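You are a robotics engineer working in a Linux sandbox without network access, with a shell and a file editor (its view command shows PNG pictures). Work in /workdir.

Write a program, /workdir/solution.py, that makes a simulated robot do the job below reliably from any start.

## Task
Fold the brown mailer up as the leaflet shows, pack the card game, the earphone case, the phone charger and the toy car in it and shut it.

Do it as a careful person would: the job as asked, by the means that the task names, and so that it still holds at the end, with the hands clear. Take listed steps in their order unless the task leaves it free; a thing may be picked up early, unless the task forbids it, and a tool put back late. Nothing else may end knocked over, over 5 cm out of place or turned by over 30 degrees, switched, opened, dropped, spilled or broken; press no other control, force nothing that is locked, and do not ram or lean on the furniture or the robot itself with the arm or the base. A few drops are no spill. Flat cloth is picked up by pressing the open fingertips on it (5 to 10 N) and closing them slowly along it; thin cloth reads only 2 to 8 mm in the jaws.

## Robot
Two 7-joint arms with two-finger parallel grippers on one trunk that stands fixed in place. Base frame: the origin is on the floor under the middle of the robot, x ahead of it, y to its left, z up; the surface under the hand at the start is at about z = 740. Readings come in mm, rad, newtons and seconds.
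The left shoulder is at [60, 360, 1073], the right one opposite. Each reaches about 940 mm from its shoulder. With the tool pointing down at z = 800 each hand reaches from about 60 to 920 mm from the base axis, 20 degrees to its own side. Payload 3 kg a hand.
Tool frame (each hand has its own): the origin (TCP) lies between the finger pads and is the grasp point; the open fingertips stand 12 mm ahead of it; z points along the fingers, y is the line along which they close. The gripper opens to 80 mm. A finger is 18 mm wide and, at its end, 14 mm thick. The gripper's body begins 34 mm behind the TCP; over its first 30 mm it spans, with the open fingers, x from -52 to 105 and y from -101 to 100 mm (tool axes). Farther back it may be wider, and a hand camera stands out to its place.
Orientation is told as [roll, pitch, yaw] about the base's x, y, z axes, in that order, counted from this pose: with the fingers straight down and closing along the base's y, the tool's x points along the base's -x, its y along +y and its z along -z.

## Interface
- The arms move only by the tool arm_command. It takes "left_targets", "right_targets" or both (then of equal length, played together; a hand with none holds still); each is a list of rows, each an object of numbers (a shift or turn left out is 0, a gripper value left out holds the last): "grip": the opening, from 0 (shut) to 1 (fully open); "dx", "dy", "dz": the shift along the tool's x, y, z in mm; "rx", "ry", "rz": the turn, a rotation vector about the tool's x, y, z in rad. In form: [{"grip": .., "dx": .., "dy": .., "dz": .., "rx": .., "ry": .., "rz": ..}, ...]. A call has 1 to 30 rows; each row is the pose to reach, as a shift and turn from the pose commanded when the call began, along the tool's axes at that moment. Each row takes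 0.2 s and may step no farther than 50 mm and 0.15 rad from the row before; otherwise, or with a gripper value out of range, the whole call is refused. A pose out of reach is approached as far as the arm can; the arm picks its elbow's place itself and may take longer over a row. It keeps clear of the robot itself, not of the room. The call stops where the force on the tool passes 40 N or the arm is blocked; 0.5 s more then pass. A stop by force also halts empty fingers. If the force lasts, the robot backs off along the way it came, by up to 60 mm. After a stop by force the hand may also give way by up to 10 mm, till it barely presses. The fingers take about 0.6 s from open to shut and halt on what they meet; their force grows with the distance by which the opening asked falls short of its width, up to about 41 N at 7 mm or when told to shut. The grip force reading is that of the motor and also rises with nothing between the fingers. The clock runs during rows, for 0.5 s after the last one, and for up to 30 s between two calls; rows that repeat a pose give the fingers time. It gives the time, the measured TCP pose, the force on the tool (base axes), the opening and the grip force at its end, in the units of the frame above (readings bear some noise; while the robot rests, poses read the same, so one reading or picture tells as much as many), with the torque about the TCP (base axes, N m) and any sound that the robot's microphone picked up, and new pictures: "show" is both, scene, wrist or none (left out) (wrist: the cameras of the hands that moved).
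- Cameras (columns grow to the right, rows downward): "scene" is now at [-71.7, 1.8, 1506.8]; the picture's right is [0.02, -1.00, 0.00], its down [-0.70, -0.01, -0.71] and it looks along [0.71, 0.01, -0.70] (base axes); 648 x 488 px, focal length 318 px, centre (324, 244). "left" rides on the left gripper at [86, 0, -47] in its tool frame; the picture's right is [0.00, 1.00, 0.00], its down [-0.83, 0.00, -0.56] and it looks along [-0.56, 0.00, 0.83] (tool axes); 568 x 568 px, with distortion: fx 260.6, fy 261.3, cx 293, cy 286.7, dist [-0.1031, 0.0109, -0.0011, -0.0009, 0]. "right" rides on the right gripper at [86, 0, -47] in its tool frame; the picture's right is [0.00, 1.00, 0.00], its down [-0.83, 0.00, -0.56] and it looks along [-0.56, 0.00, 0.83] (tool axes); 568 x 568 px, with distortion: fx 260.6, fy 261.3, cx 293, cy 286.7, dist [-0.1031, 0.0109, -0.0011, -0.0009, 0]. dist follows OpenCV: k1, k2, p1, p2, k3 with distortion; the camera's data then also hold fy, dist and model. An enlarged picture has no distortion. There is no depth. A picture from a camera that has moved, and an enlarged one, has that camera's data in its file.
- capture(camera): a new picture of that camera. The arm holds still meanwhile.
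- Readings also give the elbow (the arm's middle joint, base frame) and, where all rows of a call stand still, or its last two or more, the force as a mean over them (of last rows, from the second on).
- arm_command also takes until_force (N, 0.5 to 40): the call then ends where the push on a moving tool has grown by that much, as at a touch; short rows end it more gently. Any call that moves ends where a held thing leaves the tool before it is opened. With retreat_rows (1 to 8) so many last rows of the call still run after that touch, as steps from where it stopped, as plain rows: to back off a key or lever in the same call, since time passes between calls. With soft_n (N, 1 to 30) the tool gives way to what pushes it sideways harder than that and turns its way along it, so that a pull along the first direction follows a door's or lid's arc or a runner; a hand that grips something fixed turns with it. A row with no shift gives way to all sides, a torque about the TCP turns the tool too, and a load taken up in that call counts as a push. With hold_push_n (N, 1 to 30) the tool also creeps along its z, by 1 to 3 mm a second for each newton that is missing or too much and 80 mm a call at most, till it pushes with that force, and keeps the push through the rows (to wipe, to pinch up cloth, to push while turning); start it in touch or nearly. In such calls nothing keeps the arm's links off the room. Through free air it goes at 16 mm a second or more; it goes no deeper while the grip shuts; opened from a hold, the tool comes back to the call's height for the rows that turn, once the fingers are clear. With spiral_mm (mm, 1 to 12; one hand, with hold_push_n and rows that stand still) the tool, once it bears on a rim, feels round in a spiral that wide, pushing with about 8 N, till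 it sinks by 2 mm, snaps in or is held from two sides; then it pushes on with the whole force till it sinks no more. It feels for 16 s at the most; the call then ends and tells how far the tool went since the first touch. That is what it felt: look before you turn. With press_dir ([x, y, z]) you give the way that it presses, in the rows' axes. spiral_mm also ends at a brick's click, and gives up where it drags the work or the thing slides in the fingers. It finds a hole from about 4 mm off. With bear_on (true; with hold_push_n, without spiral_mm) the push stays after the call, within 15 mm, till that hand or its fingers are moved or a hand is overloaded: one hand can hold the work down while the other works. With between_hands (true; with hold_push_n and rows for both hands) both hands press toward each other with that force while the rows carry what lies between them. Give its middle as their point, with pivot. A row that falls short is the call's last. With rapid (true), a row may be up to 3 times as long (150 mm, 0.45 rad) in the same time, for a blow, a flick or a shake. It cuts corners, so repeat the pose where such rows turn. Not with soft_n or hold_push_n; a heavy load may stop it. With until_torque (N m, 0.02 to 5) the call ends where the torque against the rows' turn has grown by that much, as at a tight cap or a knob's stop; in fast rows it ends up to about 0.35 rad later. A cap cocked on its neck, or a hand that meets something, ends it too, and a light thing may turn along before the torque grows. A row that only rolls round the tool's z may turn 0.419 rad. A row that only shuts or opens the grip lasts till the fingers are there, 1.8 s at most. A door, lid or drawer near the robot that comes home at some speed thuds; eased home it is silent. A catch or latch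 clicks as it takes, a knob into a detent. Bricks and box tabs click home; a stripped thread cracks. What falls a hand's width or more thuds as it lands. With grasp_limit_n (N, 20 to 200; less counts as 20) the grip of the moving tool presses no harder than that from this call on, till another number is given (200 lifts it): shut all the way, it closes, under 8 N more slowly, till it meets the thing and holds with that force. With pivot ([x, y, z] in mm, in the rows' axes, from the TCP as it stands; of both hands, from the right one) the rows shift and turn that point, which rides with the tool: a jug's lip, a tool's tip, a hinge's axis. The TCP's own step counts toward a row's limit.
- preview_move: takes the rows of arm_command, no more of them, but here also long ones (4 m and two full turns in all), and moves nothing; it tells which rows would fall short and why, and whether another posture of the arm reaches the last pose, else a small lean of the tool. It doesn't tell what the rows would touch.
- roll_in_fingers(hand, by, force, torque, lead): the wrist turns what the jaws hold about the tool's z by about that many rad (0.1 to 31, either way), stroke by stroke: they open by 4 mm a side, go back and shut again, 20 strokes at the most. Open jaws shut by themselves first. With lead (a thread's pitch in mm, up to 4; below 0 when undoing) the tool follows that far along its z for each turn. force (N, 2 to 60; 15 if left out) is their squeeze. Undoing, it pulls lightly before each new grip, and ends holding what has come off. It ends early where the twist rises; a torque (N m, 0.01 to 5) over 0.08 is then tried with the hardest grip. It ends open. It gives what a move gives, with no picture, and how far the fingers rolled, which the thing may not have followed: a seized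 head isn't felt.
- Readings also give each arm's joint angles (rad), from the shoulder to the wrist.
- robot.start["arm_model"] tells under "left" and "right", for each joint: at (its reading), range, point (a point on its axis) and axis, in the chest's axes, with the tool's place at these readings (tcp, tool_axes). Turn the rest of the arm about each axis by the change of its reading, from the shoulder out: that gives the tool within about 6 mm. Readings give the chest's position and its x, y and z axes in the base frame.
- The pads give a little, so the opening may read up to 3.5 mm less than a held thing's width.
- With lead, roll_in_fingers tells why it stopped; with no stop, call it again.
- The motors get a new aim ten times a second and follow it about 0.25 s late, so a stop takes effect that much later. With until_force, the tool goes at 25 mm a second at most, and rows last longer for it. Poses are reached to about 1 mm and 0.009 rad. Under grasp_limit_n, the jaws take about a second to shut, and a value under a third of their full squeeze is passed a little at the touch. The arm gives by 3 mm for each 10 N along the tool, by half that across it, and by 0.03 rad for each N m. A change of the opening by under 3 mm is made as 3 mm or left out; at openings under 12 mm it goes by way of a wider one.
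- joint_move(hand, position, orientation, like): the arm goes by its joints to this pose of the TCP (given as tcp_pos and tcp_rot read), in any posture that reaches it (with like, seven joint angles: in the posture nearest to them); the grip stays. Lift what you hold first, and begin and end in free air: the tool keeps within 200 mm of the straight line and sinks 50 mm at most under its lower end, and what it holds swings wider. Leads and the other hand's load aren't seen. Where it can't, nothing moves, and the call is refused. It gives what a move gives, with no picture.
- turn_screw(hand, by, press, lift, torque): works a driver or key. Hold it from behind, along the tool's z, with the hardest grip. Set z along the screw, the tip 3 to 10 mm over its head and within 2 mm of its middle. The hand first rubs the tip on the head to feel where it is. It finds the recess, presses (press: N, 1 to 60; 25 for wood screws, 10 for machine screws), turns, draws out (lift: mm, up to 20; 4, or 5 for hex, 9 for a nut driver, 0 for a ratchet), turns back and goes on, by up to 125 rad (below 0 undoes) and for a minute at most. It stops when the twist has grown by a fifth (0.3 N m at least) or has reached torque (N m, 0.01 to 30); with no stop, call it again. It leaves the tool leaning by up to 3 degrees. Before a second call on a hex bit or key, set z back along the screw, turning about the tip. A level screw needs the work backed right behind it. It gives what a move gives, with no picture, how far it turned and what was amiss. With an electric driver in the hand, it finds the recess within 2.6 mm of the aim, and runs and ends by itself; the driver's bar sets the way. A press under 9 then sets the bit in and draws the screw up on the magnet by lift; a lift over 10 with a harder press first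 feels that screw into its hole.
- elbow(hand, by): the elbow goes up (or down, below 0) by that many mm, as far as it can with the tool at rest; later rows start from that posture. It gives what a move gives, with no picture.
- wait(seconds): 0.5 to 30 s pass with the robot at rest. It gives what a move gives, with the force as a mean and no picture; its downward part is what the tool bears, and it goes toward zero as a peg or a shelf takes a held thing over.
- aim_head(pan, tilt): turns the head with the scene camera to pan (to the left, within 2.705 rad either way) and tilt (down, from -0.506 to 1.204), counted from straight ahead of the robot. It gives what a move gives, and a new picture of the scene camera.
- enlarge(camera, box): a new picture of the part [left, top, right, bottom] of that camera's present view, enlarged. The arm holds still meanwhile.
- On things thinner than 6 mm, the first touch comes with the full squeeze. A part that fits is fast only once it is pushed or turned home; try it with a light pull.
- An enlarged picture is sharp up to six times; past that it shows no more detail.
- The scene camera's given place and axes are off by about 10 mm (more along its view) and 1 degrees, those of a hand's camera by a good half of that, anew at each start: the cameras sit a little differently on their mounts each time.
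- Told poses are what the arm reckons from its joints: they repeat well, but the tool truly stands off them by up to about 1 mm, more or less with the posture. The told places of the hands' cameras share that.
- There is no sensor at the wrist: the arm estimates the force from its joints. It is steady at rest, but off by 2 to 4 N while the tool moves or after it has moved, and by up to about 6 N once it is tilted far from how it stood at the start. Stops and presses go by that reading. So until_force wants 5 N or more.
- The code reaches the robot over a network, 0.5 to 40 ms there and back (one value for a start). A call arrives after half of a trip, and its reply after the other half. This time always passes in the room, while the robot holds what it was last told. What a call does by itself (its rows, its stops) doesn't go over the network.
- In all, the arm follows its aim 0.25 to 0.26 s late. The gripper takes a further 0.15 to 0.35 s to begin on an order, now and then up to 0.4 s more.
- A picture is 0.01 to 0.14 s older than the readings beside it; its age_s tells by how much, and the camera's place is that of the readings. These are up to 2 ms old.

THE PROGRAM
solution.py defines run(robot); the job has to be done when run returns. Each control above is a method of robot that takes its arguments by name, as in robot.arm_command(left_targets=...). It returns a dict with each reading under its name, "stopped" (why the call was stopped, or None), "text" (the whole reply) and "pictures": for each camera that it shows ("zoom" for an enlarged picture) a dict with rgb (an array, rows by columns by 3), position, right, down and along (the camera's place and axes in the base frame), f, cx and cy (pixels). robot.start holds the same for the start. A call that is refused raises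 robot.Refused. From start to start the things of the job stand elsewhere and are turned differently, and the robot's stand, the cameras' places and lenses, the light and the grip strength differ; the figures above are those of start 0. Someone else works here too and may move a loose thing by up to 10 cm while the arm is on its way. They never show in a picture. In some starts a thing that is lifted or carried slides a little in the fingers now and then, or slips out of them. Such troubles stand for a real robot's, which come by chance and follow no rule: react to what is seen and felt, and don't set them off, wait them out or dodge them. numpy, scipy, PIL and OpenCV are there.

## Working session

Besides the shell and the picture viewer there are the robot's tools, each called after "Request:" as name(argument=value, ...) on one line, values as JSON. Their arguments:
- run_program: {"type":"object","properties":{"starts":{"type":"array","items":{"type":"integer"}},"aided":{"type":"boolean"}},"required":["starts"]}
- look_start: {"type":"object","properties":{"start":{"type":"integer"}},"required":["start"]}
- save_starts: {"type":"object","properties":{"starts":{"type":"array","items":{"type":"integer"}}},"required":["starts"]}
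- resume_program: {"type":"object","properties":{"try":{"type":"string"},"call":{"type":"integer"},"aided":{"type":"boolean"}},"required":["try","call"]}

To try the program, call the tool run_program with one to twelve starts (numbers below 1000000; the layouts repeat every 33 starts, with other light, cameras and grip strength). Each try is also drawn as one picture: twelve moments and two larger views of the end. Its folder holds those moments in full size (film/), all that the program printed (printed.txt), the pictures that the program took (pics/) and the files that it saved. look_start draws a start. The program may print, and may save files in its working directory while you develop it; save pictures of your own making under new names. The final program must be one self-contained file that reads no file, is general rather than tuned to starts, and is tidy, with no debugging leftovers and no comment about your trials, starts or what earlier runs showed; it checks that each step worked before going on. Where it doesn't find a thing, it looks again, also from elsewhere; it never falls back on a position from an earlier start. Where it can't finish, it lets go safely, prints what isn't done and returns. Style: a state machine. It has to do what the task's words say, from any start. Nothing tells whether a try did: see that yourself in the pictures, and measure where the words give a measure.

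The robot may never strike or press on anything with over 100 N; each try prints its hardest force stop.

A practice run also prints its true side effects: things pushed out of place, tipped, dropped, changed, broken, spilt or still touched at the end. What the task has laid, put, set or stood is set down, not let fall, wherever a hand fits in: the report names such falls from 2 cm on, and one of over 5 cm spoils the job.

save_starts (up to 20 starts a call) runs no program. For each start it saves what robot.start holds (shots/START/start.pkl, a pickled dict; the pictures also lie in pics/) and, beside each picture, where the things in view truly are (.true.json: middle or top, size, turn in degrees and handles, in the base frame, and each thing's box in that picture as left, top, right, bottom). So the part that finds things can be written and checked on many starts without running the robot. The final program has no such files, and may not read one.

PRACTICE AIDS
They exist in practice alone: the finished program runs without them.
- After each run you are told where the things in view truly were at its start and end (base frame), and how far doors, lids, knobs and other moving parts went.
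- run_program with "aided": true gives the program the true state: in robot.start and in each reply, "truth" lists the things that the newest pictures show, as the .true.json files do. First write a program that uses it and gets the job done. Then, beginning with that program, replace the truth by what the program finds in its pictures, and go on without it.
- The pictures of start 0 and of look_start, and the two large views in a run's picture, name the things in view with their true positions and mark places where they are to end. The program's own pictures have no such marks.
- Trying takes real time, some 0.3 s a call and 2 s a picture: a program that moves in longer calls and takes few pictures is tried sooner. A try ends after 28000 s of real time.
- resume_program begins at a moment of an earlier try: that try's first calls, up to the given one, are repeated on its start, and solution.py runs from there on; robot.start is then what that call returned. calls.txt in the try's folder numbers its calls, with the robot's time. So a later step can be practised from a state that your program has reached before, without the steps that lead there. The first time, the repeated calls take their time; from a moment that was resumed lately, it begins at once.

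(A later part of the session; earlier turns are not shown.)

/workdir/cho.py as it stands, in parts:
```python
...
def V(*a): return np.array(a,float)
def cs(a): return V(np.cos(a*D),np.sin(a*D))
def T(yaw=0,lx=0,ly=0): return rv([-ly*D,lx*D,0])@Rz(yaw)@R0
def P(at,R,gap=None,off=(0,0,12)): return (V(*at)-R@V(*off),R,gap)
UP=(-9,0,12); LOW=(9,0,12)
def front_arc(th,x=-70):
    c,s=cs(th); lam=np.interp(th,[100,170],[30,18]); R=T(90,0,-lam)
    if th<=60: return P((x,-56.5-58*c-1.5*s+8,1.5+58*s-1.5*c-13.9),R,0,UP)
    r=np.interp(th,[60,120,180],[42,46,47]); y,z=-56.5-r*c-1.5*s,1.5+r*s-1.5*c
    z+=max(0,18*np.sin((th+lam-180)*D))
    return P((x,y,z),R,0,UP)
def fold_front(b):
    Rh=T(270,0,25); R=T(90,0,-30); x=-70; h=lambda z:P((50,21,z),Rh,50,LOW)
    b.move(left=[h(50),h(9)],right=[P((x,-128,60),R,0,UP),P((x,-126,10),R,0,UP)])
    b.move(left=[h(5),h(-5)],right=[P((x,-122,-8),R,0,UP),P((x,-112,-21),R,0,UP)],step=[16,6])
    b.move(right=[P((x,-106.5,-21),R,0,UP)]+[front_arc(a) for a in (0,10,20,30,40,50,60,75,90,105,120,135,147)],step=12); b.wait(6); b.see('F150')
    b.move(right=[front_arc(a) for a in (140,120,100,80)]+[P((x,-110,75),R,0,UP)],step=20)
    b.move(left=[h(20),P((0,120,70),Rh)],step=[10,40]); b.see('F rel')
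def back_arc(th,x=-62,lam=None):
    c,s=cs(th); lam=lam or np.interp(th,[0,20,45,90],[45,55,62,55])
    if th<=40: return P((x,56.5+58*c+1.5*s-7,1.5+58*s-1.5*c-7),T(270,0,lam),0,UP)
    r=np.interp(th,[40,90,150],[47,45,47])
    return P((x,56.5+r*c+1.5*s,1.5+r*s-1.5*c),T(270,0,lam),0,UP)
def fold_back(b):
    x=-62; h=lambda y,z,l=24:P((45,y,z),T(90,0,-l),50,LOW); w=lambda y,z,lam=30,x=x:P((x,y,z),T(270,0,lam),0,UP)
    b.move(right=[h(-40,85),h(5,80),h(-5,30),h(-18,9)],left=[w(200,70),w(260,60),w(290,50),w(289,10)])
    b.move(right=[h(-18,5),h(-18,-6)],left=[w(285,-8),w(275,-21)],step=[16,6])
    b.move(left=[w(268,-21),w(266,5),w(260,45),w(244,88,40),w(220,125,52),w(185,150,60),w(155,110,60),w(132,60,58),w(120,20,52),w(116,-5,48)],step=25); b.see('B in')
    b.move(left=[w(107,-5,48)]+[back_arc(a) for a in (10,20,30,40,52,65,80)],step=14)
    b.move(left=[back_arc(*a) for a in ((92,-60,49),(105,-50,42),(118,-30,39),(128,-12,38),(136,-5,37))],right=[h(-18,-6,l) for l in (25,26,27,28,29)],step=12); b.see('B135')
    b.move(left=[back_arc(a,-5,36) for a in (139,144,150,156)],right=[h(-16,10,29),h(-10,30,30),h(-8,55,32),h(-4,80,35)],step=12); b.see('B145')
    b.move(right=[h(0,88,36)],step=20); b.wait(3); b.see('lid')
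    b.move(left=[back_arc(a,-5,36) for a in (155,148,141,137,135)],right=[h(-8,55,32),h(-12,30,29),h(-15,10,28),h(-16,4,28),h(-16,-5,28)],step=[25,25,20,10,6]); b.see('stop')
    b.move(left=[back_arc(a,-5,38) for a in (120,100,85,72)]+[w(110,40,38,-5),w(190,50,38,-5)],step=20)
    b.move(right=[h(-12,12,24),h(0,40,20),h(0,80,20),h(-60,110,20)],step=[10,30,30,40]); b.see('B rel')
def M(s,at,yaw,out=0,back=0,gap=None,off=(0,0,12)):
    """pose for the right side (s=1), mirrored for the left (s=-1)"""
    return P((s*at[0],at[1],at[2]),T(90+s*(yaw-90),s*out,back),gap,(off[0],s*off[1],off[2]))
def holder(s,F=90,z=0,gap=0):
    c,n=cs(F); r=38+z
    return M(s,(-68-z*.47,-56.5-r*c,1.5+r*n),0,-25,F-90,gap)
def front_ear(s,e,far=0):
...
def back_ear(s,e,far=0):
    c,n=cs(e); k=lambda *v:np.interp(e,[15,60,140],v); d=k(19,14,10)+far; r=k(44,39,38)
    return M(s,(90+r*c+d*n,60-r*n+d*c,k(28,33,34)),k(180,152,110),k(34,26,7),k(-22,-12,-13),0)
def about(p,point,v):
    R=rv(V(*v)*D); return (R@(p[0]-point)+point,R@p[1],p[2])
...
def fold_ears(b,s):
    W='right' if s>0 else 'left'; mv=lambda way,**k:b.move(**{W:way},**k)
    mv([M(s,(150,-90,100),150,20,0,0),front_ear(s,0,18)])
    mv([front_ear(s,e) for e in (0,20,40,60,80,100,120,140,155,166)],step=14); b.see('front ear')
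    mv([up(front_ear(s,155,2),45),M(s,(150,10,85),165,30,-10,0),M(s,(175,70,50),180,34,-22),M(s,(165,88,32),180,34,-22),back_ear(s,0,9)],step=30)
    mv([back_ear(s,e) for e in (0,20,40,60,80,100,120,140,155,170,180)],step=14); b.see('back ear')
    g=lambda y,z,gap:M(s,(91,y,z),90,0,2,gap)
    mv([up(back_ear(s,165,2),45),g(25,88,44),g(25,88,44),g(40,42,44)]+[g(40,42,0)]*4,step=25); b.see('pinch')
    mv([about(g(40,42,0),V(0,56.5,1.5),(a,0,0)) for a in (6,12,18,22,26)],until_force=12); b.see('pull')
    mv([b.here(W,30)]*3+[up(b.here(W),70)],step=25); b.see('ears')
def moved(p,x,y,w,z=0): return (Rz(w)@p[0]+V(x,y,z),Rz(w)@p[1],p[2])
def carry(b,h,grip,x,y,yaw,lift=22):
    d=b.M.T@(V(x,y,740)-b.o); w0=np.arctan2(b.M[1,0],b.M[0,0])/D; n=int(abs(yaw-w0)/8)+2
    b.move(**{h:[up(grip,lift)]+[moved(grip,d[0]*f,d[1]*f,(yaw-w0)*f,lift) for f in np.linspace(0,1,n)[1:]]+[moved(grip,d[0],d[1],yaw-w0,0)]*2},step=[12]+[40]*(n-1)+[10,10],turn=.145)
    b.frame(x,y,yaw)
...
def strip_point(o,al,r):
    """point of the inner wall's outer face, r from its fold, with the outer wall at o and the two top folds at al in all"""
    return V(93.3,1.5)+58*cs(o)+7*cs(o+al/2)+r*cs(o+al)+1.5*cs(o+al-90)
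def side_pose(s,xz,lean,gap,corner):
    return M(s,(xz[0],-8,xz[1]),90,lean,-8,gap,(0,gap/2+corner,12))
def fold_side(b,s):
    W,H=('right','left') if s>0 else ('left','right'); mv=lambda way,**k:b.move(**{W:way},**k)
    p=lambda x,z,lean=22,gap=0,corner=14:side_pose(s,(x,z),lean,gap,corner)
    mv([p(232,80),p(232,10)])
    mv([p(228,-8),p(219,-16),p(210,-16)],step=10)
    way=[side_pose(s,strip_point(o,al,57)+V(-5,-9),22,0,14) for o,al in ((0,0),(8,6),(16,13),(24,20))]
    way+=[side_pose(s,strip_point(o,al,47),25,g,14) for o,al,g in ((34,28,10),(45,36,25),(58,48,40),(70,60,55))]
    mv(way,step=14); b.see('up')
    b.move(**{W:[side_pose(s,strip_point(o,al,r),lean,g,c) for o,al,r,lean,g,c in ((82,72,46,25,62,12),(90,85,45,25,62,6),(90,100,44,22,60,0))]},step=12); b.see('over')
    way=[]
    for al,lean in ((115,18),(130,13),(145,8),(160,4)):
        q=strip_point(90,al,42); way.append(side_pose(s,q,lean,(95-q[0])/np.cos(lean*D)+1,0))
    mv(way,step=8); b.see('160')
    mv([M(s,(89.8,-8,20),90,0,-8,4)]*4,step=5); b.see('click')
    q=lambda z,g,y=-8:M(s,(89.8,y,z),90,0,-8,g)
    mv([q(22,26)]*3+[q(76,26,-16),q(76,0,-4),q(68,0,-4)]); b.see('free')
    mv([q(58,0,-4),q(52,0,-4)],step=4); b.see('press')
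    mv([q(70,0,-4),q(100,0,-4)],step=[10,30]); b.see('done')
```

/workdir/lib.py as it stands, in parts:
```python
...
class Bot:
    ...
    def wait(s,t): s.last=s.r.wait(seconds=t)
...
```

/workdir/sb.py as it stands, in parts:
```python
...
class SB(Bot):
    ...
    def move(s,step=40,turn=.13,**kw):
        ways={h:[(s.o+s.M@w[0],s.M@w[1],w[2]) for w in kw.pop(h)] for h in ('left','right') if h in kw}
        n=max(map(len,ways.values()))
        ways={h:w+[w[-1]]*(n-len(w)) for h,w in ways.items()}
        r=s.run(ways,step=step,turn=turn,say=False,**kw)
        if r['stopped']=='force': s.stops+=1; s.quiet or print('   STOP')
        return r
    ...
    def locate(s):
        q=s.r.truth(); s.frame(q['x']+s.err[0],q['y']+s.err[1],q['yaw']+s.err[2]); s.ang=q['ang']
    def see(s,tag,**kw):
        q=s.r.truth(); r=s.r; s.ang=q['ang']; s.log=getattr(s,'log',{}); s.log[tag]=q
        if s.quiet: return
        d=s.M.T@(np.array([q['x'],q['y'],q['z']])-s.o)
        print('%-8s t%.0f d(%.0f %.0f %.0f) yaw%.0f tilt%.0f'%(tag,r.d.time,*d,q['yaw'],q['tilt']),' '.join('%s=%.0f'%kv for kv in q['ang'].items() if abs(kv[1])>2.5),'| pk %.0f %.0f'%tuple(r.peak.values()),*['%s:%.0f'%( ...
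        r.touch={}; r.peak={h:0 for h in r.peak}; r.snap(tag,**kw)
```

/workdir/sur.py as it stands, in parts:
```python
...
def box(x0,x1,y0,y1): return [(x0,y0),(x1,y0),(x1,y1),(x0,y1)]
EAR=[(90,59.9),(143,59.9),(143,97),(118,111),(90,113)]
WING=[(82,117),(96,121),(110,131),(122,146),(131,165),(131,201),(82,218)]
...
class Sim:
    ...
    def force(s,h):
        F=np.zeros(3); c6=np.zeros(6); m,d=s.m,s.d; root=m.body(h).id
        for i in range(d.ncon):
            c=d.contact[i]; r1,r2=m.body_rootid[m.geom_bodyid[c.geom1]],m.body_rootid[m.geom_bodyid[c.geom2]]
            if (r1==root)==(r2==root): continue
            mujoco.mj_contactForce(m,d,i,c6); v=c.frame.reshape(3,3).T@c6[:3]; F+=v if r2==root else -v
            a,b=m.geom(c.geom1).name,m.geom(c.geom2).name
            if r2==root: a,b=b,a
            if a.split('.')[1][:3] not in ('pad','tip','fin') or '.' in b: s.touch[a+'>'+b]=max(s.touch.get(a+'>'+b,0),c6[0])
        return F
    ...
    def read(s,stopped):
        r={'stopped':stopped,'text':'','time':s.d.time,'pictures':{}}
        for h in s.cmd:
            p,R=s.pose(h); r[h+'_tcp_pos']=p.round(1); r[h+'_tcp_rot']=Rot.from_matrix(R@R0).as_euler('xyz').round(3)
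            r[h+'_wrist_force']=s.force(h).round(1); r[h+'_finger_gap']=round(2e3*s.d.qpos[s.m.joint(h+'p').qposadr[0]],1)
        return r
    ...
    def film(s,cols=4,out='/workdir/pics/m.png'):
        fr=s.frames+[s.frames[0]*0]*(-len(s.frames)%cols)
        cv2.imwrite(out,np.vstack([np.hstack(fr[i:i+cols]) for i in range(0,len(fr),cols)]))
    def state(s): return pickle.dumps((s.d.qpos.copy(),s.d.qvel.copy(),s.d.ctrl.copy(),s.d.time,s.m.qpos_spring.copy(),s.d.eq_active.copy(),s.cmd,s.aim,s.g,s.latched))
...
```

View /workdir/pics/m.png

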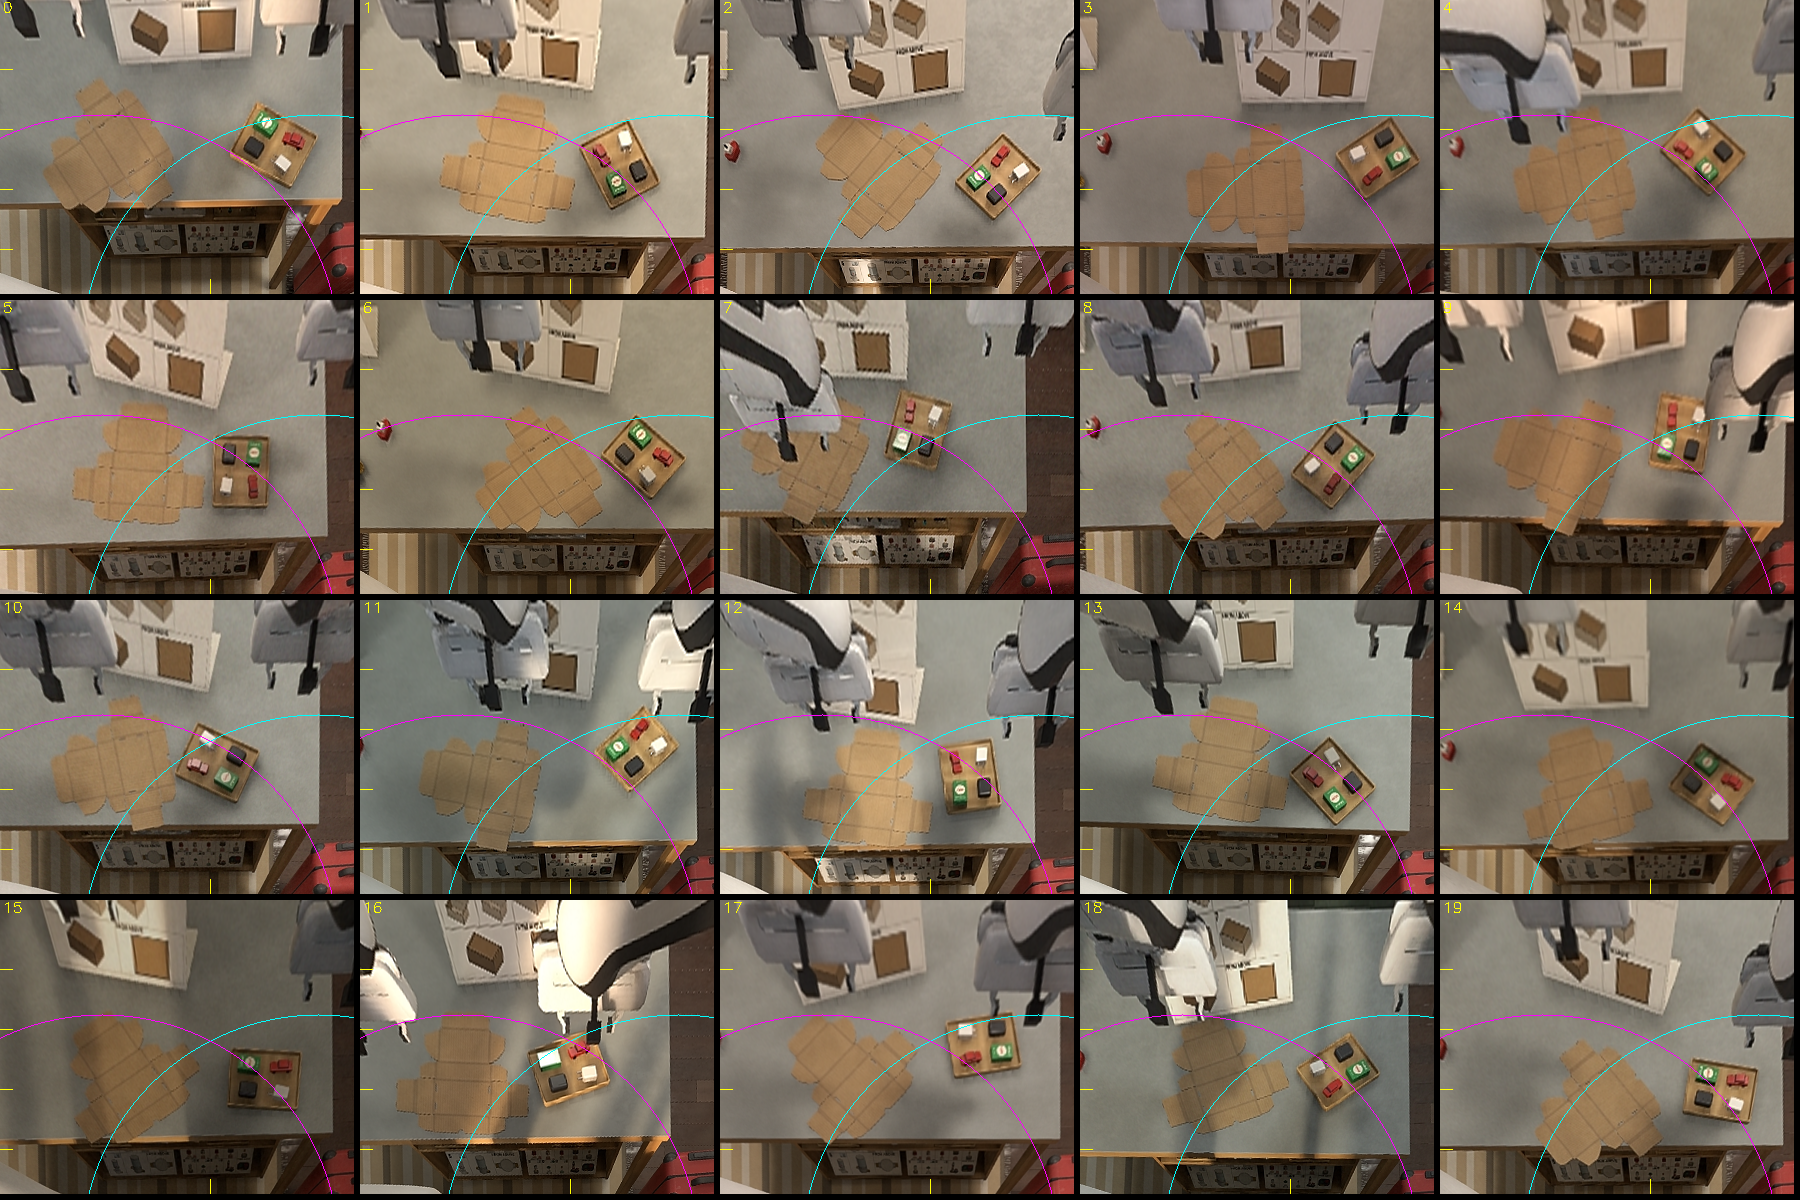

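```bash
cd /workdir && cp cho.py cho_v1.py && python - <<'E'
s=open('cho.py').read()
a=s.index("    b.move(left=[back_arc(*a) for a in ((92"); e=s.index('def M(s,')
new='''    b.move(left=[back_arc(*a) for a in ((92,-60,49),(105,-50,42),(118,-30,39),(128,-6,38),(136,-8,37))],right=[h(-18,-6,l) for l in (25,26,27,28,29)],step=12); b.see('B135')
    b.move(left=[back_arc(a,-8,36) for a in (138,141,144,146,146)],right=[h(-16,10,29),h(-10,30,30),h(-8,55,32),h(-4,80,35),h(0,88,36)],step=14); b.see('B145')
    b.move(right=[h(-50,90,36),h(-110,85,30),h(-150,85,20)])
    b.move(left=[back_arc(a,-8,l) for a,l in ((148,31),(154,25),(160,20),(165,16))],step=8); b.wait(12); b.see('B152')
    b.move(left=[back_arc(a,-8,l) for a,l in ((155,22),(140,30),(120,37),(100,38),(80,38))]+[w(115,40,38,-8),w(200,50,38,-8)],step=25); b.see('B rel')
'''
s=s[:a]+new+s[e:]
s=s.replace("""def holder(s,F=90,z=0,gap=0):
    c,n=cs(F); r=38+z
    return M(s,(-68-z*.47,""","""def holder(s,F=90,z=0,gap=0,x=68):
    c,n=cs(F); r=38+z
    return M(s,(-x-z*.47,""")
s=s.replace("M(s,(175,70,50),180,34,-22),M(s,(165,88,32),180,34,-22),back_ear(s,0,9)]","M(s,(180,75,50),180,34,-22),M(s,(168,104,32),180,34,-22),back_ear(s,-25,6)]")
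s=s.replace("mv([back_ear(s,e) for e in (0,20,","mv([back_ear(s,e) for e in (-20,0,20,")
s=s.replace("for a in (6,12,18,22,26)],until_force=12)","for a in (6,12,16,20)],until_force=12)")
s=s.replace("def carry(b,h,grip,x,y,yaw,lift=22):","def carry(b,h,grip,x,y,yaw,lift=6):")
a=s.index("def fold_side(b,s):"); e=s.index("    way+=[side_pose")
s=s[:a]+'''def fold_side(b,s,grip):
    W,H=('right','left') if s>0 else ('left','right'); mv=lambda way,**k:b.move(**{W:way},**k)
    p=lambda x,z,lean=22,gap=0,corner=14:side_pose(s,(x,z),lean,gap,corner)
    roll=lambda a:about(grip,V(-93*s,0,0),(0,-a*s,0))
    b.move(**{W:[p(232,90),p(232,40)],H:[roll(0),roll(5)]})
    mv([p(229,14),p(220,7),p(208,7)],step=12); b.see('under')
    b.move(**{W:[p(208,18),side_pose(s,strip_point(16,13,57)+V(-5,-9),22,0,14)],H:[roll(4),roll(0)]},step=12)
    way=[side_pose(s,strip_point(24,20,57)+V(-5,-9),22,0,14)]
'''+s[e:]
s+='''def take(b,s,x,F=86):
    H='left' if s>0 else 'right'
    b.move(**{H:[holder(s,F,55,36,x),holder(s,F,0,36,x)]+[holder(s,F,0,0,x)]*3+[holder(s,90,0,0,x)]},step=[40,20]+[10]*4)
    return holder(s,90,0,0,x)
def leave(b,s,x):
    H='left' if s>0 else 'right'
    b.move(**{H:[holder(s,90,0,30,x)]*2+[holder(s,90,60,30,x)]},step=25)
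'''
open('cho.py','w').write(s)
E
cat > t4.py <<'E'
from sb import *; from cho import *
s=Sim(pose=(455,150,0)); b=SB(s); b.locate(); s.view=dict(az=195,el=15,dist=520,at=(0,60,70))
fold_front(b); b.locate(); fold_back(b); b.locate()
s.view=dict(az=-125,el=25,dist=520,at=(-40,0,70))
b.move(left=[P((-100,260,120),T(300,0,20))],right=[P((60,-120,110),T(150,10,0),36)])
g=take(b,-1,68); b.see('take'); carry(b,'right',g,560,120,-90); b.see('carry')
b.move(left=[M(-1,(260,60,130),150,20,0,0)])
fold_ears(b,-1); fold_side(b,-1,g); open('st3.pkl','wb').write(s.state())
b.move(left=[M(-1,(130,-50,120),40,20,0,36)]); leave(b,-1,68); b.move(right=[M(1,(170,-70,120),170,22,0,0)]); b.locate()
s.view=dict(az=-55,el=25,dist=520,at=(40,0,70))
g=take(b,1,58); b.see('take'); fold_ears(b,1); fold_side(b,1,g); leave(b,1,58); b.see('end'); open('st4.pkl','wb').write(s.state())
s.film(5)
E
time python t4.py
```

```text
F150     t15 d(-1 2 1) yaw-1 tilt0 F=140 LFe=-3 | pk 23 6
F rel    t18 d(-1 2 2) yaw-1 tilt0 F=80 LFe=-3 | pk 23 10
   OFF left 5.0 0.174
   STOP
B in     t23 d(-0 -0 1) yaw-1 tilt0 F=80 LFe=-3 | pk 43 26 L.cam>table:20
   STOP
   STOP
B135     t27 d(7 -40 2) yaw3 tilt0 F=78 B=24 lid=5 tuck=-76 LFe=-3 | pk 51 43 L.box>tuck:26 L.palm>tuck:1
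   STOP
B145     t29 d(22 -81 1) yaw1 tilt0 F=119 B=30 lid=11 tuck=-106 LFe=-3 | pk 42 6 L.palm>tuck:3 R.stalk>F:5 L.cam>table:33 L.box>tuck:8 R.cam>F:3
   STOP
B152     t44 d(53 -160 7) yaw5 tilt6 F=79 B=12 lid=10 tuck=-62 LFe=-3 | pk 44 3 R.cam>F:2 L.palm>tuck:2 L.cam>table:38
B rel    t48 d(62 -218 2) yaw1 tilt0 F=79 B=7 lid=7 tuck=-60 LFe=-3 | pk 21 0 L.cam>table:19
take     t53 d(1 3 1) yaw0 tilt0 F=89 B=7 lid=8 tuck=-59 LFe=-3 | pk 0 8
carry    t57 d(1 1 1) yaw-90 tilt0 F=89 B=7 lid=7 tuck=-59 LFe=-3 | pk 0 7
front ear t65 d(1 1 1) yaw-90 tilt0 F=89 B=8 lid=7 tuck=-58 LFe=175 | pk 9 7
back ear t73 d(-1 -2 1) yaw-89 tilt0 F=90 B=8 lid=7 tuck=-58 LFe=90 | pk 5 9
pinch    t76 d(-1 -1 1) yaw-89 tilt0 F=90 B=8 lid=7 tuck=-58 LFe=90 | pk 0 5
pull     t77 d(-1 -1 1) yaw-89 tilt0 F=90 B=8 lid=7 tuck=-58 LFe=90 | pk 0 5
ears     t79 d(-1 -1 1) yaw-89 tilt0 F=90 B=8 lid=7 tuck=-58 LFe=90 | pk 0 5
under    t82 d(1 -0 5) yaw-90 tilt2 F=90 B=7 lid=7 tuck=-58 LFe=90 | pk 0 5
up       t86 d(1 -1 1) yaw-90 tilt0 F=90 B=8 lid=7 tuck=-58 LFe=90 Lo=63 Lt=39 Li=30 | pk 5 10
over     t88 d(1 -1 1) yaw-90 tilt0 F=90 B=8 lid=7 tuck=-58 LFe=90 Lo=90 Lt=58 Li=41 | pk 2 7
160      t89 d(1 -0 1) yaw-90 tilt0 F=90 B=8 lid=7 tuck=-58 LFe=89 Lo=88 Lt=83 Li=77 | pk 12 8
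click    t91 d(1 -0 1) yaw-90 tilt0 F=90 B=8 lid=7 tuck=-58 LFe=90 Lo=90 Lt=90 Li=90 | pk 10 14 L
free     t92 d(1 -0 1) yaw-90 tilt0 F=90 B=8 lid=7 tuck=-58 LFe=90 Lo=90 Lt=90 Li=90 | pk 0 6 L
press    t94 d(1 -0 1) yaw-90 tilt0 F=90 B=8 lid=7 tuck=-58 LFe=90 Lo=90 Lt=90 Li=90 | pk 24 6 L
done     t95 d(1 -0 1) yaw-90 tilt0 F=90 B=8 lid=7 tuck=-58 LFe=90 Lo=90 Lt=90 Li=90 | pk 27 6 L
take     t106 d(-0 1 1) yaw-90 tilt0 F=89 B=8 lid=7 tuck=-58 LFe=90 Lo=90 Lt=90 Li=90 | pk 6 6 L
front ear t111 d(-1 0 1) yaw-90 tilt0 F=89 B=8 lid=7 tuck=-58 LFe=90 Lo=90 Lt=90 Li=90 RFe=175 | pk 7 8 L
back ear t119 d(2 -2 1) yaw-91 tilt0 F=90 B=8 lid=7 tuck=-58 LFe=90 Lo=90 Lt=90 Li=90 RFe=90 | pk 8 4 L
pinch    t122 d(2 -2 1) yaw-91 tilt0 F=90 B=8 lid=7 tuck=-58 LFe=90 Lo=90 Lt=90 Li=90 RFe=90 | pk 5 0 L
pull     t124 d(2 -2 1) yaw-91 tilt0 F=90 B=8 lid=7 tuck=-58 LFe=90 Lo=90 Lt=90 Li=90 RFe=90 | pk 5 0 L
ears     t125 d(2 -2 1) yaw-91 tilt0 F=90 B=8 lid=7 tuck=-58 LFe=90 Lo=90 Lt=90 Li=90 RFe=90 | pk 5 0 L
   STOP
under    t129 d(1 -0 8) yaw-91 tilt4 F=90 B=7 lid=7 tuck=-58 LFe=90 LBe=3 Lo=90 Lt=90 Li=90 RFe=90 | pk 5 45 L
up       t133 d(-0 -0 1) yaw-91 tilt0 F=90 B=8 lid=7 tuck=-57 LFe=90 LBe=3 Lo=90 Lt=90 Li=90 RFe=90 Ro=66 Rt=37 Ri=28 | pk 8 4 L
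over     t134 d(-0 -0 1) yaw-91 tilt0 F=90 B=8 lid=7 tuck=-57 LFe=90 LBe=3 Lo=90 Lt=90 Li=90 RFe=90 Ro=91 Rt=58 Ri=41 | pk 7 2 L
160      t136 d(-0 -0 1) yaw-90 tilt0 F=90 B=8 lid=7 tuck=-57 LFe=90 LBe=3 Lo=90 Lt=90 Li=90 RFe=89 Ro=88 Rt=83 Ri=76 | pk 10 11 L
click    t137 d(-0 -0 1) yaw-90 tilt0 F=90 B=8 lid=7 tuck=-57 LFe=90 LBe=3 Lo=90 Lt=90 Li=90 RFe=90 Ro=90 Rt=90 Ri=90 | pk 10 10 L R
free     t139 d(-0 -0 1) yaw-90 tilt0 F=90 B=8 lid=7 tuck=-57 LFe=90 LBe=3 Lo=90 Lt=90 Li=90 RFe=90 Ro=90 Rt=90 Ri=90 | pk 6 0 L R
press    t141 d(-0 -0 1) yaw-90 tilt0 F=90 B=8 lid=7 tuck=-57 LFe=90 LBe=3 Lo=90 Lt=90 Li=90 RFe=90 Ro=90 Rt=90 Ri=90 | pk 6 25 L R
done     t142 d(-0 -0 1) yaw-90 tilt0 F=90 B=8 lid=7 tuck=-57 LFe=90 LBe=3 Lo=90 Lt=90 Li=90 RFe=90 Ro=90 Rt=90 Ri=90 | pk 6 28 L R
end      t143 d(-0 -0 1) yaw-90 tilt0 F=85 B=8 lid=7 tuck=-57 LFe=90 LBe=3 Lo=90 Lt=90 Li=90 RFe=90 Ro=90 Rt=90 Ri=90 | pk 6 0 L R
real	0m38.551s
user	0m38.336s
sys	0m0.216s
```

```bash
cd /workdir && python - <<'E'
s=open('cho.py').read()
s=s.replace("R=T(90,0,-lam)\n    if th<=60: return","R=T(np.interp(th,[40,80],[80,90]),0,-lam)\n    if th<=60: return")
s=s.replace("Rh=T(270,0,25); R=T(90,0,-30); x=-70","Rh=T(270,0,25); R=T(80,0,-30); x=-70")
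s=s.replace("lam=lam or np.interp(th,[0,20,45,90],[45,55,62,55])","lam=lam or np.interp(th,[0,20,45,90],[45,55,62,55]); yaw=np.interp(x,[-60,-30],[281,270])")
s=s.replace("1.5+58*s-1.5*c-7),T(270,0,lam),0,UP)","1.5+58*s-1.5*c-7),T(yaw,0,lam),0,UP)").replace("1.5+r*s-1.5*c),T(270,0,lam),0,UP)","1.5+r*s-1.5*c),T(yaw,0,lam),0,UP)")
s=s.replace("w=lambda y,z,lam=30,x=x:P((x,y,z),T(270,0,lam),0,UP)","w=lambda y,z,lam=30,x=x:P((x,y,z),T(np.interp(x,[-60,-30],[281,270]),0,lam),0,UP)")
s=s.replace("H:[roll(0),roll(5)]","H:[roll(0),roll(6.5)]").replace("mv([p(229,14),p(220,7),p(208,7)],step=12)","mv([p(228,22),p(219,15),p(207,15)],step=12)").replace("W:[p(208,18),side","W:[p(207,22),side").replace("H:[roll(4),roll(0)]","H:[roll(5),roll(0)]")
open('cho.py','w').write(s)
E
time python t4.py
```

```text
F150     t15 d(-1 2 1) yaw-1 tilt0 F=140 | pk 25 6
F rel    t18 d(-1 2 2) yaw-1 tilt0 F=80 LFe=-3 | pk 23 10
B in     t27 d(0 -0 1) yaw-1 tilt0 F=80 B=31 lid=29 tuck=5 LFe=-3 | pk 7 26 L.box>tuck:3 L.box>lid:4 L.palm>table:3
B135     t31 d(0 -0 1) yaw-1 tilt0 F=80 B=130 lid=-26 tuck=5 LFe=-3 | pk 25 27 L.palm>table:16 L.box>lid:2 R.pilot>tuck:1 R.box>lid:5
B145     t34 d(2 -3 1) yaw-1 tilt0 F=79 B=138 lid=-52 tuck=4 LFe=-3 | pk 16 25 R.box>lid:5 R.box>tuck:1
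B152     t49 d(0 -11 1) yaw-4 tilt0 F=70 B=142 lid=-3 tuck=-6 LFe=-6 LBe=-5 Lt=7 Lw=5 RFe=-4 RBe=-3 Rt=7 Ri=4 | pk 39 2 R.box>tuck:1
B rel    t51 d(1 -35 1) yaw0 tilt0 F=70 B=81 lid=-8 tuck=-6 LFe=-6 LBe=-5 Lt=7 Lw=5 RFe=-4 RBe=-3 Rt=7 Ri=4 | pk 37 0
take     t57 d(3 3 1) yaw-0 tilt0 F=88 B=77 lid=-10 tuck=-6 LFe=-6 LBe=-5 Lt=6 Lw=5 RFe=-4 RBe=-3 Rt=6 Ri=4 | pk 0 29
carry    t61 d(1 -1 1) yaw-89 tilt0 F=89 B=72 lid=-16 tuck=-6 LFe=-6 LBe=-5 Lt=6 Lw=5 RFe=-4 RBe=-3 Rt=6 Ri=4 | pk 0 10
front ear t68 d(2 1 1) yaw-90 tilt0 F=89 B=73 lid=-16 tuck=-6 LFe=174 LBe=-5 Lt=6 Lw=5 RFe=-4 RBe=-3 Rt=6 Ri=4 | pk 9 11
back ear t76 d(3 2 1) yaw-91 tilt0 F=89 B=67 lid=-16 tuck=-6 LFe=89 LBe=159 Lt=6 RFe=-4 RBe=-3 Rt=6 Ri=4 | pk 9 13
pinch    t80 d(1 3 1) yaw-90 tilt0 F=88 B=63 lid=-16 tuck=-6 LFe=89 LBe=89 Lt=6 RFe=-4 RBe=-3 Rt=6 Ri=4 | pk 18 15
pull     t81 d(1 3 1) yaw-90 tilt0 F=88 B=82 lid=-16 tuck=-6 LFe=89 LBe=89 Lt=6 RFe=-4 RBe=-3 Rt=6 Ri=4 | pk 16 15
ears     t83 d(1 3 1) yaw-90 tilt0 F=88 B=81 lid=-16 tuck=-6 LFe=89 LBe=83 Lt=6 RFe=-4 RBe=-3 Rt=6 Ri=4 | pk 4 11
under    t86 d(2 2 9) yaw-89 tilt5 F=88 B=81 lid=-16 tuck=-6 LFe=89 LBe=83 Lt=6 RFe=-5 RBe=-4 Ro=5 Rt=6 Ri=4 | pk 0 11
up       t89 d(1 1 1) yaw-89 tilt0 F=88 B=80 lid=-17 tuck=-6 LFe=89 LBe=84 Lo=69 Lt=34 Li=26 RFe=-5 RBe=-4 Ro=5 Rt=6 Ri=4 | pk 2 11
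over     t91 d(1 1 1) yaw-89 tilt0 F=88 B=79 lid=-17 tuck=-6 LFe=89 LBe=89 Lo=88 Lt=58 Li=44 RFe=-5 RBe=-4 Ro=5 Rt=6 Ri=4 | pk 3 11
160      t92 d(2 1 1) yaw-90 tilt0 F=89 B=80 lid=-16 tuck=-6 LFe=90 LBe=89 Lo=88 Lt=60 Li=100 RFe=-5 RBe=-4 Ro=5 Rt=6 Ri=4 | pk 13 12
click    t94 d(2 1 1) yaw-90 tilt0 F=90 B=81 lid=-11 tuck=-5 LFe=89 LBe=89 Lo=89 Lt=90 Li=91 RFe=-5 RBe=-4 Ro=4 Rt=6 Ri=3 Rw=3 | pk 7 14 L
free     t96 d(2 -1 1) yaw-90 tilt0 F=90 B=81 lid=-8 tuck=-5 LFe=89 LBe=89 Lo=89 Lt=89 Li=90 RFe=-5 RBe=-4 Rt=6 Ri=3 Rw=3 | pk 0 18 L
press    t97 d(2 -1 1) yaw-91 tilt0 F=91 B=82 lid=-7 tuck=-5 LFe=89 LBe=89 Lo=90 Lt=89 Li=90 RFe=-5 RBe=-4 Rt=6 Ri=3 Rw=3 | pk 25 20 L
done     t98 d(3 -1 1) yaw-91 tilt0 F=91 B=82 lid=-8 tuck=-5 LFe=89 LBe=89 Lo=90 Lt=89 Li=90 RFe=-5 RBe=-3 Rt=6 Ri=3 Rw=3 | pk 27 21 L
take     t109 d(-1 0 1) yaw-90 tilt0 F=90 B=82 lid=-8 tuck=-6 LFe=90 LBe=89 Lo=90 Lt=89 Li=90 RFe=-5 RBe=-3 Rt=6 Ri=3 Rw=4 | pk 8 26 L
front ear t115 d(-2 -1 1) yaw-89 tilt0 F=91 B=82 lid=-8 tuck=-6 LFe=90 LBe=89 Lo=90 Lt=89 Li=90 RFe=175 Rt=6 Ri=3 Rw=4 | pk 16 8 L
back ear t123 d(-5 1 1) yaw-86 tilt0 F=91 B=83 lid=-21 tuck=-5 LFe=90 LBe=89 Lo=90 Lt=90 Li=90 RFe=90 RBe=167 Rt=6 Ri=3 Rw=9 | pk 32 7 R.box>Rw:4 R.box>lid:1 L
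pinch    t126 d(-1 2 1) yaw-88 tilt0 F=90 B=84 lid=-24 tuck=-5 LFe=90 LBe=89 Lo=90 Lt=90 Li=90 RFe=90 RBe=90 Rt=6 Ri=3 | pk 38 26 R.box>lid:1 R.box>Rw:2 L
pull     t127 d(-1 2 1) yaw-88 tilt0 F=90 B=84 lid=-24 tuck=-5 LFe=90 LBe=90 Lo=90 Lt=90 Li=90 RFe=90 RBe=90 Rt=6 Ri=3 | pk 38 25 R.box>lid:1 R.box>Rw:0 L
ears     t128 d(-1 2 1) yaw-88 tilt0 F=90 B=84 lid=-23 tuck=-5 LFe=90 LBe=90 Lo=90 Lt=90 Li=90 RFe=90 RBe=87 Rt=6 Ri=3 | pk 37 4 R.box>Rw:0 L
under    t132 d(-3 -0 1) yaw-90 tilt0 F=90 B=84 lid=-20 tuck=-5 LFe=90 LBe=90 Lo=90 Lt=90 Li=90 RFe=90 RBe=87 Rt=7 Ri=6 | pk 38 0 L
up       t135 d(-3 -1 1) yaw-90 tilt0 F=91 B=85 lid=-18 tuck=-5 LFe=90 LBe=90 Lo=90 Lt=90 Li=90 RFe=90 RBe=87 Ro=5 Rt=7 Ri=8 | pk 36 9 L
over     t137 d(-2 -1 1) yaw-89 tilt0 F=91 B=85 lid=-17 tuck=-5 LFe=90 LBe=90 Lo=90 Lt=90 Li=90 RFe=90 RBe=87 Ro=6 Rt=7 Ri=8 | pk 37 0 L
160      t138 d(-2 -1 1) yaw-89 tilt0 F=91 B=85 lid=-17 tuck=-5 LFe=90 LBe=90 Lo=90 Lt=90 Li=90 RFe=91 RBe=87 Ro=6 Rt=7 Ri=8 | pk 38 0 L
click    t140 d(-2 -1 1) yaw-89 tilt0 F=91 B=85 lid=-16 tuck=-5 LFe=90 LBe=90 Lo=90 Lt=90 Li=90 RFe=89 RBe=87 Ro=6 Rt=7 Ri=8 | pk 38 2 L
free     t142 d(-2 -1 1) yaw-89 tilt0 F=91 B=85 lid=-15 tuck=-5 LFe=90 LBe=90 Lo=90 Lt=90 Li=90 RFe=89 RBe=87 Ro=6 Rt=7 Ri=8 | pk 39 0 L
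press    t143 d(-2 -2 1) yaw-89 tilt0 F=91 B=85 lid=-15 tuck=-5 LFe=90 LBe=90 Lo=90 Lt=90 Li=90 RFe=89 RBe=87 Ro=6 Rt=7 Ri=8 | pk 40 0 L
   STOP
done     t144 d(-2 -2 1) yaw-89 tilt0 F=91 B=85 lid=-14 tuck=-5 LFe=90 LBe=90 Lo=90 Lt=90 Li=90 RFe=89 RBe=87 Ro=6 Rt=7 Ri=8 | pk 40 0 L
end      t145 d(-2 0 1) yaw-90 tilt0 F=85 B=85 lid=-14 tuck=-5 LFe=90 LBe=90 Lo=90 Lt=90 Li=90 RFe=89 RBe=87 Ro=6 Rt=7 Ri=8 | pk 33 0 L
real	0m51.667s
user	0m51.706s
sys	0m0.104s
```

```bash
cd /workdir && python - <<'E'
s=open('cho.py').read()
s=s.replace("R=T(np.interp(th,[40,80],[80,90]),0,-lam)","R=T(90,np.interp(th,[40,80],[-8,0]),-lam)")
s=s.replace("R=T(80,0,-30); x=-70","R=T(90,-8,-30); x=-70")
s=s.replace("yaw=np.interp(x,[-60,-30],[281,270])","out=np.interp(x,[-60,-30],[-9,0])").replace("T(yaw,0,lam),0,UP)","T(270,out,lam),0,UP)")
s=s.replace("T(np.interp(x,[-60,-30],[281,270]),0,lam)","T(270,np.interp(x,[-60,-30],[-9,0]),lam)")
open('cho.py','w').write(s)
s=open('sur.py').read()
s=s.replace("EAR=[(90,59.9),(143,59.9)","EAR=[(90,61.5),(143,61.5)")
s=s.replace("if a.split('.')[1][:3] not in ('pad','tip','fin') or '.' in b:","if a.split('.')[1][:3] not in ('pad','tip','fin') or '.' in b or b=='table' or getattr(s,'all',0):")
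open('sur.py','w').write(s)
E
time python t4.py | cut -c1-210
```

```text
F150     t15 d(-0 1 1) yaw-0 tilt0 F=144 | pk 23 7
F rel    t18 d(-0 1 2) yaw-0 tilt0 F=82 | pk 23 5
B in     t27 d(0 -0 1) yaw-0 tilt0 F=82 B=28 lid=32 tuck=4 | pk 6 26 L.box>tuck:4 L.box>lid:2 L.box>Lw:2
B135     t31 d(0 -0 1) yaw-0 tilt0 F=82 B=130 lid=-26 tuck=4 | pk 13 27 L.box>lid:2 L.box>Lw:2 R.pilot>tuck:2 R.box>lid:4
B145     t34 d(2 -3 1) yaw0 tilt0 F=81 B=139 lid=-54 tuck=4 | pk 14 25 R.box>lid:4 R.box>tuck:1
B152     t49 d(2 -7 1) yaw0 tilt0 F=80 B=152 lid=-4 LBe=-4 Lt=5 Rt=6 Ri=3 | pk 19 3 R.box>tuck:1
B rel    t51 d(3 -16 1) yaw0 tilt0 F=80 B=88 lid=-8 LBe=-4 Lt=5 Rt=6 Ri=3 | pk 21 6
take     t57 d(1 2 1) yaw-1 tilt0 F=89 B=85 lid=-9 LBe=-4 Lt=5 Rt=6 Ri=3 | pk 0 26
carry    t61 d(-1 -1 1) yaw-89 tilt0 F=89 B=77 lid=-17 LBe=-4 Lt=5 Rt=6 Ri=3 | pk 0 16
front ear t68 d(1 1 1) yaw-90 tilt0 F=89 B=78 lid=-17 LFe=175 LBe=-4 Lt=5 Rt=6 Ri=3 | pk 9 8
back ear t76 d(2 2 1) yaw-92 tilt0 F=90 B=70 lid=-17 LFe=90 LBe=162 Lt=5 Lw=8 Rt=6 Ri=3 | pk 13 11 L.box>Lw:11
pinch    t80 d(-0 3 1) yaw-91 tilt0 F=88 B=70 lid=-17 LFe=90 LBe=90 Lt=5 Lw=8 Rt=6 Ri=3 | pk 15 14
pull     t81 d(-1 3 1) yaw-90 tilt0 F=88 B=89 lid=-17 LFe=90 LBe=90 Lt=5 Lw=8 Rt=6 Ri=3 | pk 18 14
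ears     t83 d(-1 3 1) yaw-90 tilt0 F=88 B=87 lid=-17 LFe=90 LBe=84 Lt=5 Lw=8 Rt=6 Ri=3 | pk 4 8
under    t86 d(0 0 8) yaw-89 tilt4 F=89 B=87 lid=-18 LFe=90 LBe=84 Lt=5 Lw=8 Ro=4 Rt=6 Ri=3 | pk 0 7
up       t89 d(-0 0 1) yaw-89 tilt0 F=89 B=86 lid=-18 LFe=90 LBe=86 Lo=71 Lt=33 Li=25 Lw=8 Ro=4 Rt=6 Ri=3 | pk 2 8
over     t91 d(-0 0 1) yaw-89 tilt0 F=89 B=86 lid=-18 LFe=90 LBe=90 Lo=90 Lt=58 Li=41 Lw=8 Ro=4 Rt=6 Ri=3 | pk 2 8
160      t92 d(1 0 1) yaw-90 tilt0 F=89 B=86 lid=-18 LFe=89 LBe=89 Lo=88 Lt=83 Li=77 Lw=8 Ro=4 Rt=6 Ri=3 | pk 10 10
click    t94 d(1 0 1) yaw-90 tilt0 F=90 B=86 lid=-18 LFe=90 LBe=89 Lo=90 Lt=90 Li=90 Lw=8 Ro=4 Rt=6 Ri=3 | pk 13 12 L
free     t96 d(1 0 1) yaw-90 tilt0 F=90 B=86 lid=-18 LFe=90 LBe=89 Lo=90 Lt=90 Li=90 Lw=8 Ro=4 Rt=6 Ri=3 | pk 0 7 L
press    t97 d(1 0 1) yaw-90 tilt0 F=90 B=85 lid=-18 LFe=90 LBe=89 Lo=90 Lt=90 Li=90 Lw=8 Ro=4 Rt=6 Ri=3 | pk 24 7 L
done     t98 d(0 0 1) yaw-90 tilt0 F=90 B=85 lid=-18 LFe=90 LBe=89 Lo=90 Lt=90 Li=90 Lw=8 Ro=4 Rt=6 Ri=3 | pk 27 7 L
take     t109 d(-1 1 1) yaw-89 tilt0 F=90 B=85 lid=-18 LFe=90 LBe=89 Lo=90 Lt=90 Li=90 Lw=8 Ro=4 Rt=6 Ri=3 | pk 7 7 L
front ear t115 d(-1 1 1) yaw-90 tilt0 F=89 B=85 lid=-18 LFe=90 LBe=89 Lo=90 Lt=90 Li=90 Lw=8 RFe=175 Ro=4 Rt=6 Ri=3 | pk 7 9 L
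back ear t123 d(-3 6 1) yaw-87 tilt0 F=89 B=85 lid=-21 LFe=90 LBe=89 Lo=90 Lt=90 Li=90 Lw=8 RFe=90 RBe=164 Ro=4 Rt=6 Ri=3 Rw=13 | pk 10 6 R.box>Rw:4 R.box>lid:1 L
pinch    t126 d(1 3 1) yaw-90 tilt0 F=88 B=85 lid=-32 LFe=90 LBe=89 Lo=90 Lt=90 Li=90 Lw=7 RFe=90 RBe=90 Ro=4 Rt=6 Ri=3 | pk 8 23 R.box>lid:2 R.box>Rw:1 L
pull     t127 d(1 1 1) yaw-90 tilt0 F=89 B=90 lid=-26 LFe=90 LBe=89 Lo=90 Lt=90 Li=90 Lw=7 RFe=90 RBe=90 Ro=3 Rt=6 Ri=3 | pk 18 26 R.box>lid:2 R.box>Rw:0 L
ears     t129 d(1 1 1) yaw-90 tilt0 F=89 B=89 lid=-25 LFe=90 LBe=89 Lo=90 Lt=90 Li=90 Lw=7 RFe=90 RBe=86 Ro=3 Rt=6 Ri=3 | pk 7 7 R.box>Rw:0 L
under    t132 d(0 1 10) yaw-91 tilt5 F=89 B=89 lid=-25 LFe=90 LBe=89 Lo=90 Lt=90 Li=90 Lw=7 RFe=90 RBe=86 Ro=3 Rt=6 Ri=3 | pk 5 0 L
up       t136 d(1 1 1) yaw-91 tilt0 F=89 B=88 lid=-25 LFe=90 LBe=89 Lo=90 Lt=90 Li=90 Lw=7 RFe=90 RBe=87 Ro=72 Rt=32 Ri=25 | pk 5 1 L
over     t137 d(1 1 1) yaw-91 tilt0 F=89 B=88 lid=-25 LFe=90 LBe=89 Lo=90 Lt=90 Li=90 Lw=7 RFe=90 RBe=90 Ro=90 Rt=58 Ri=41 | pk 5 3 L
160      t139 d(-0 0 1) yaw-90 tilt0 F=90 B=88 lid=-23 LFe=90 LBe=89 Lo=90 Lt=90 Li=90 Lw=7 RFe=89 RBe=89 Ro=88 Rt=83 Ri=75 | pk 9 10 L
click    t140 d(-1 0 1) yaw-90 tilt0 F=90 B=88 lid=-23 LFe=90 LBe=89 Lo=90 Lt=90 Li=90 Lw=7 RFe=90 RBe=89 Ro=90 Rt=90 Ri=90 | pk 12 10 L R
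free     t142 d(-0 0 1) yaw-90 tilt0 F=90 B=88 lid=-23 LFe=90 LBe=89 Lo=90 Lt=90 Li=90 Lw=7 RFe=90 RBe=89 Ro=90 Rt=90 Ri=90 | pk 5 0 L R
press    t143 d(-0 0 1) yaw-90 tilt0 F=90 B=88 lid=-23 LFe=90 LBe=89 Lo=90 Lt=90 Li=90 Lw=7 RFe=90 RBe=89 Ro=90 Rt=90 Ri=90 | pk 5 25 L R
done     t145 d(-0 0 1) yaw-90 tilt0 F=90 B=88 lid=-23 LFe=90 LBe=89 Lo=90 Lt=90 Li=90 Lw=7 RFe=90 RBe=89 Ro=90 Rt=90 Ri=90 | pk 5 28 L R
end      t146 d(-0 0 1) yaw-90 tilt0 F=85 B=88 lid=-23 LFe=90 LBe=89 Lo=90 Lt=90 Li=90 Lw=7 RFe=90 RBe=89 Ro=90 Rt=90 Ri=90 | pk 5 0 L R
real	0m48.117s
user	0m47.934s
sys	0m0.188s
```

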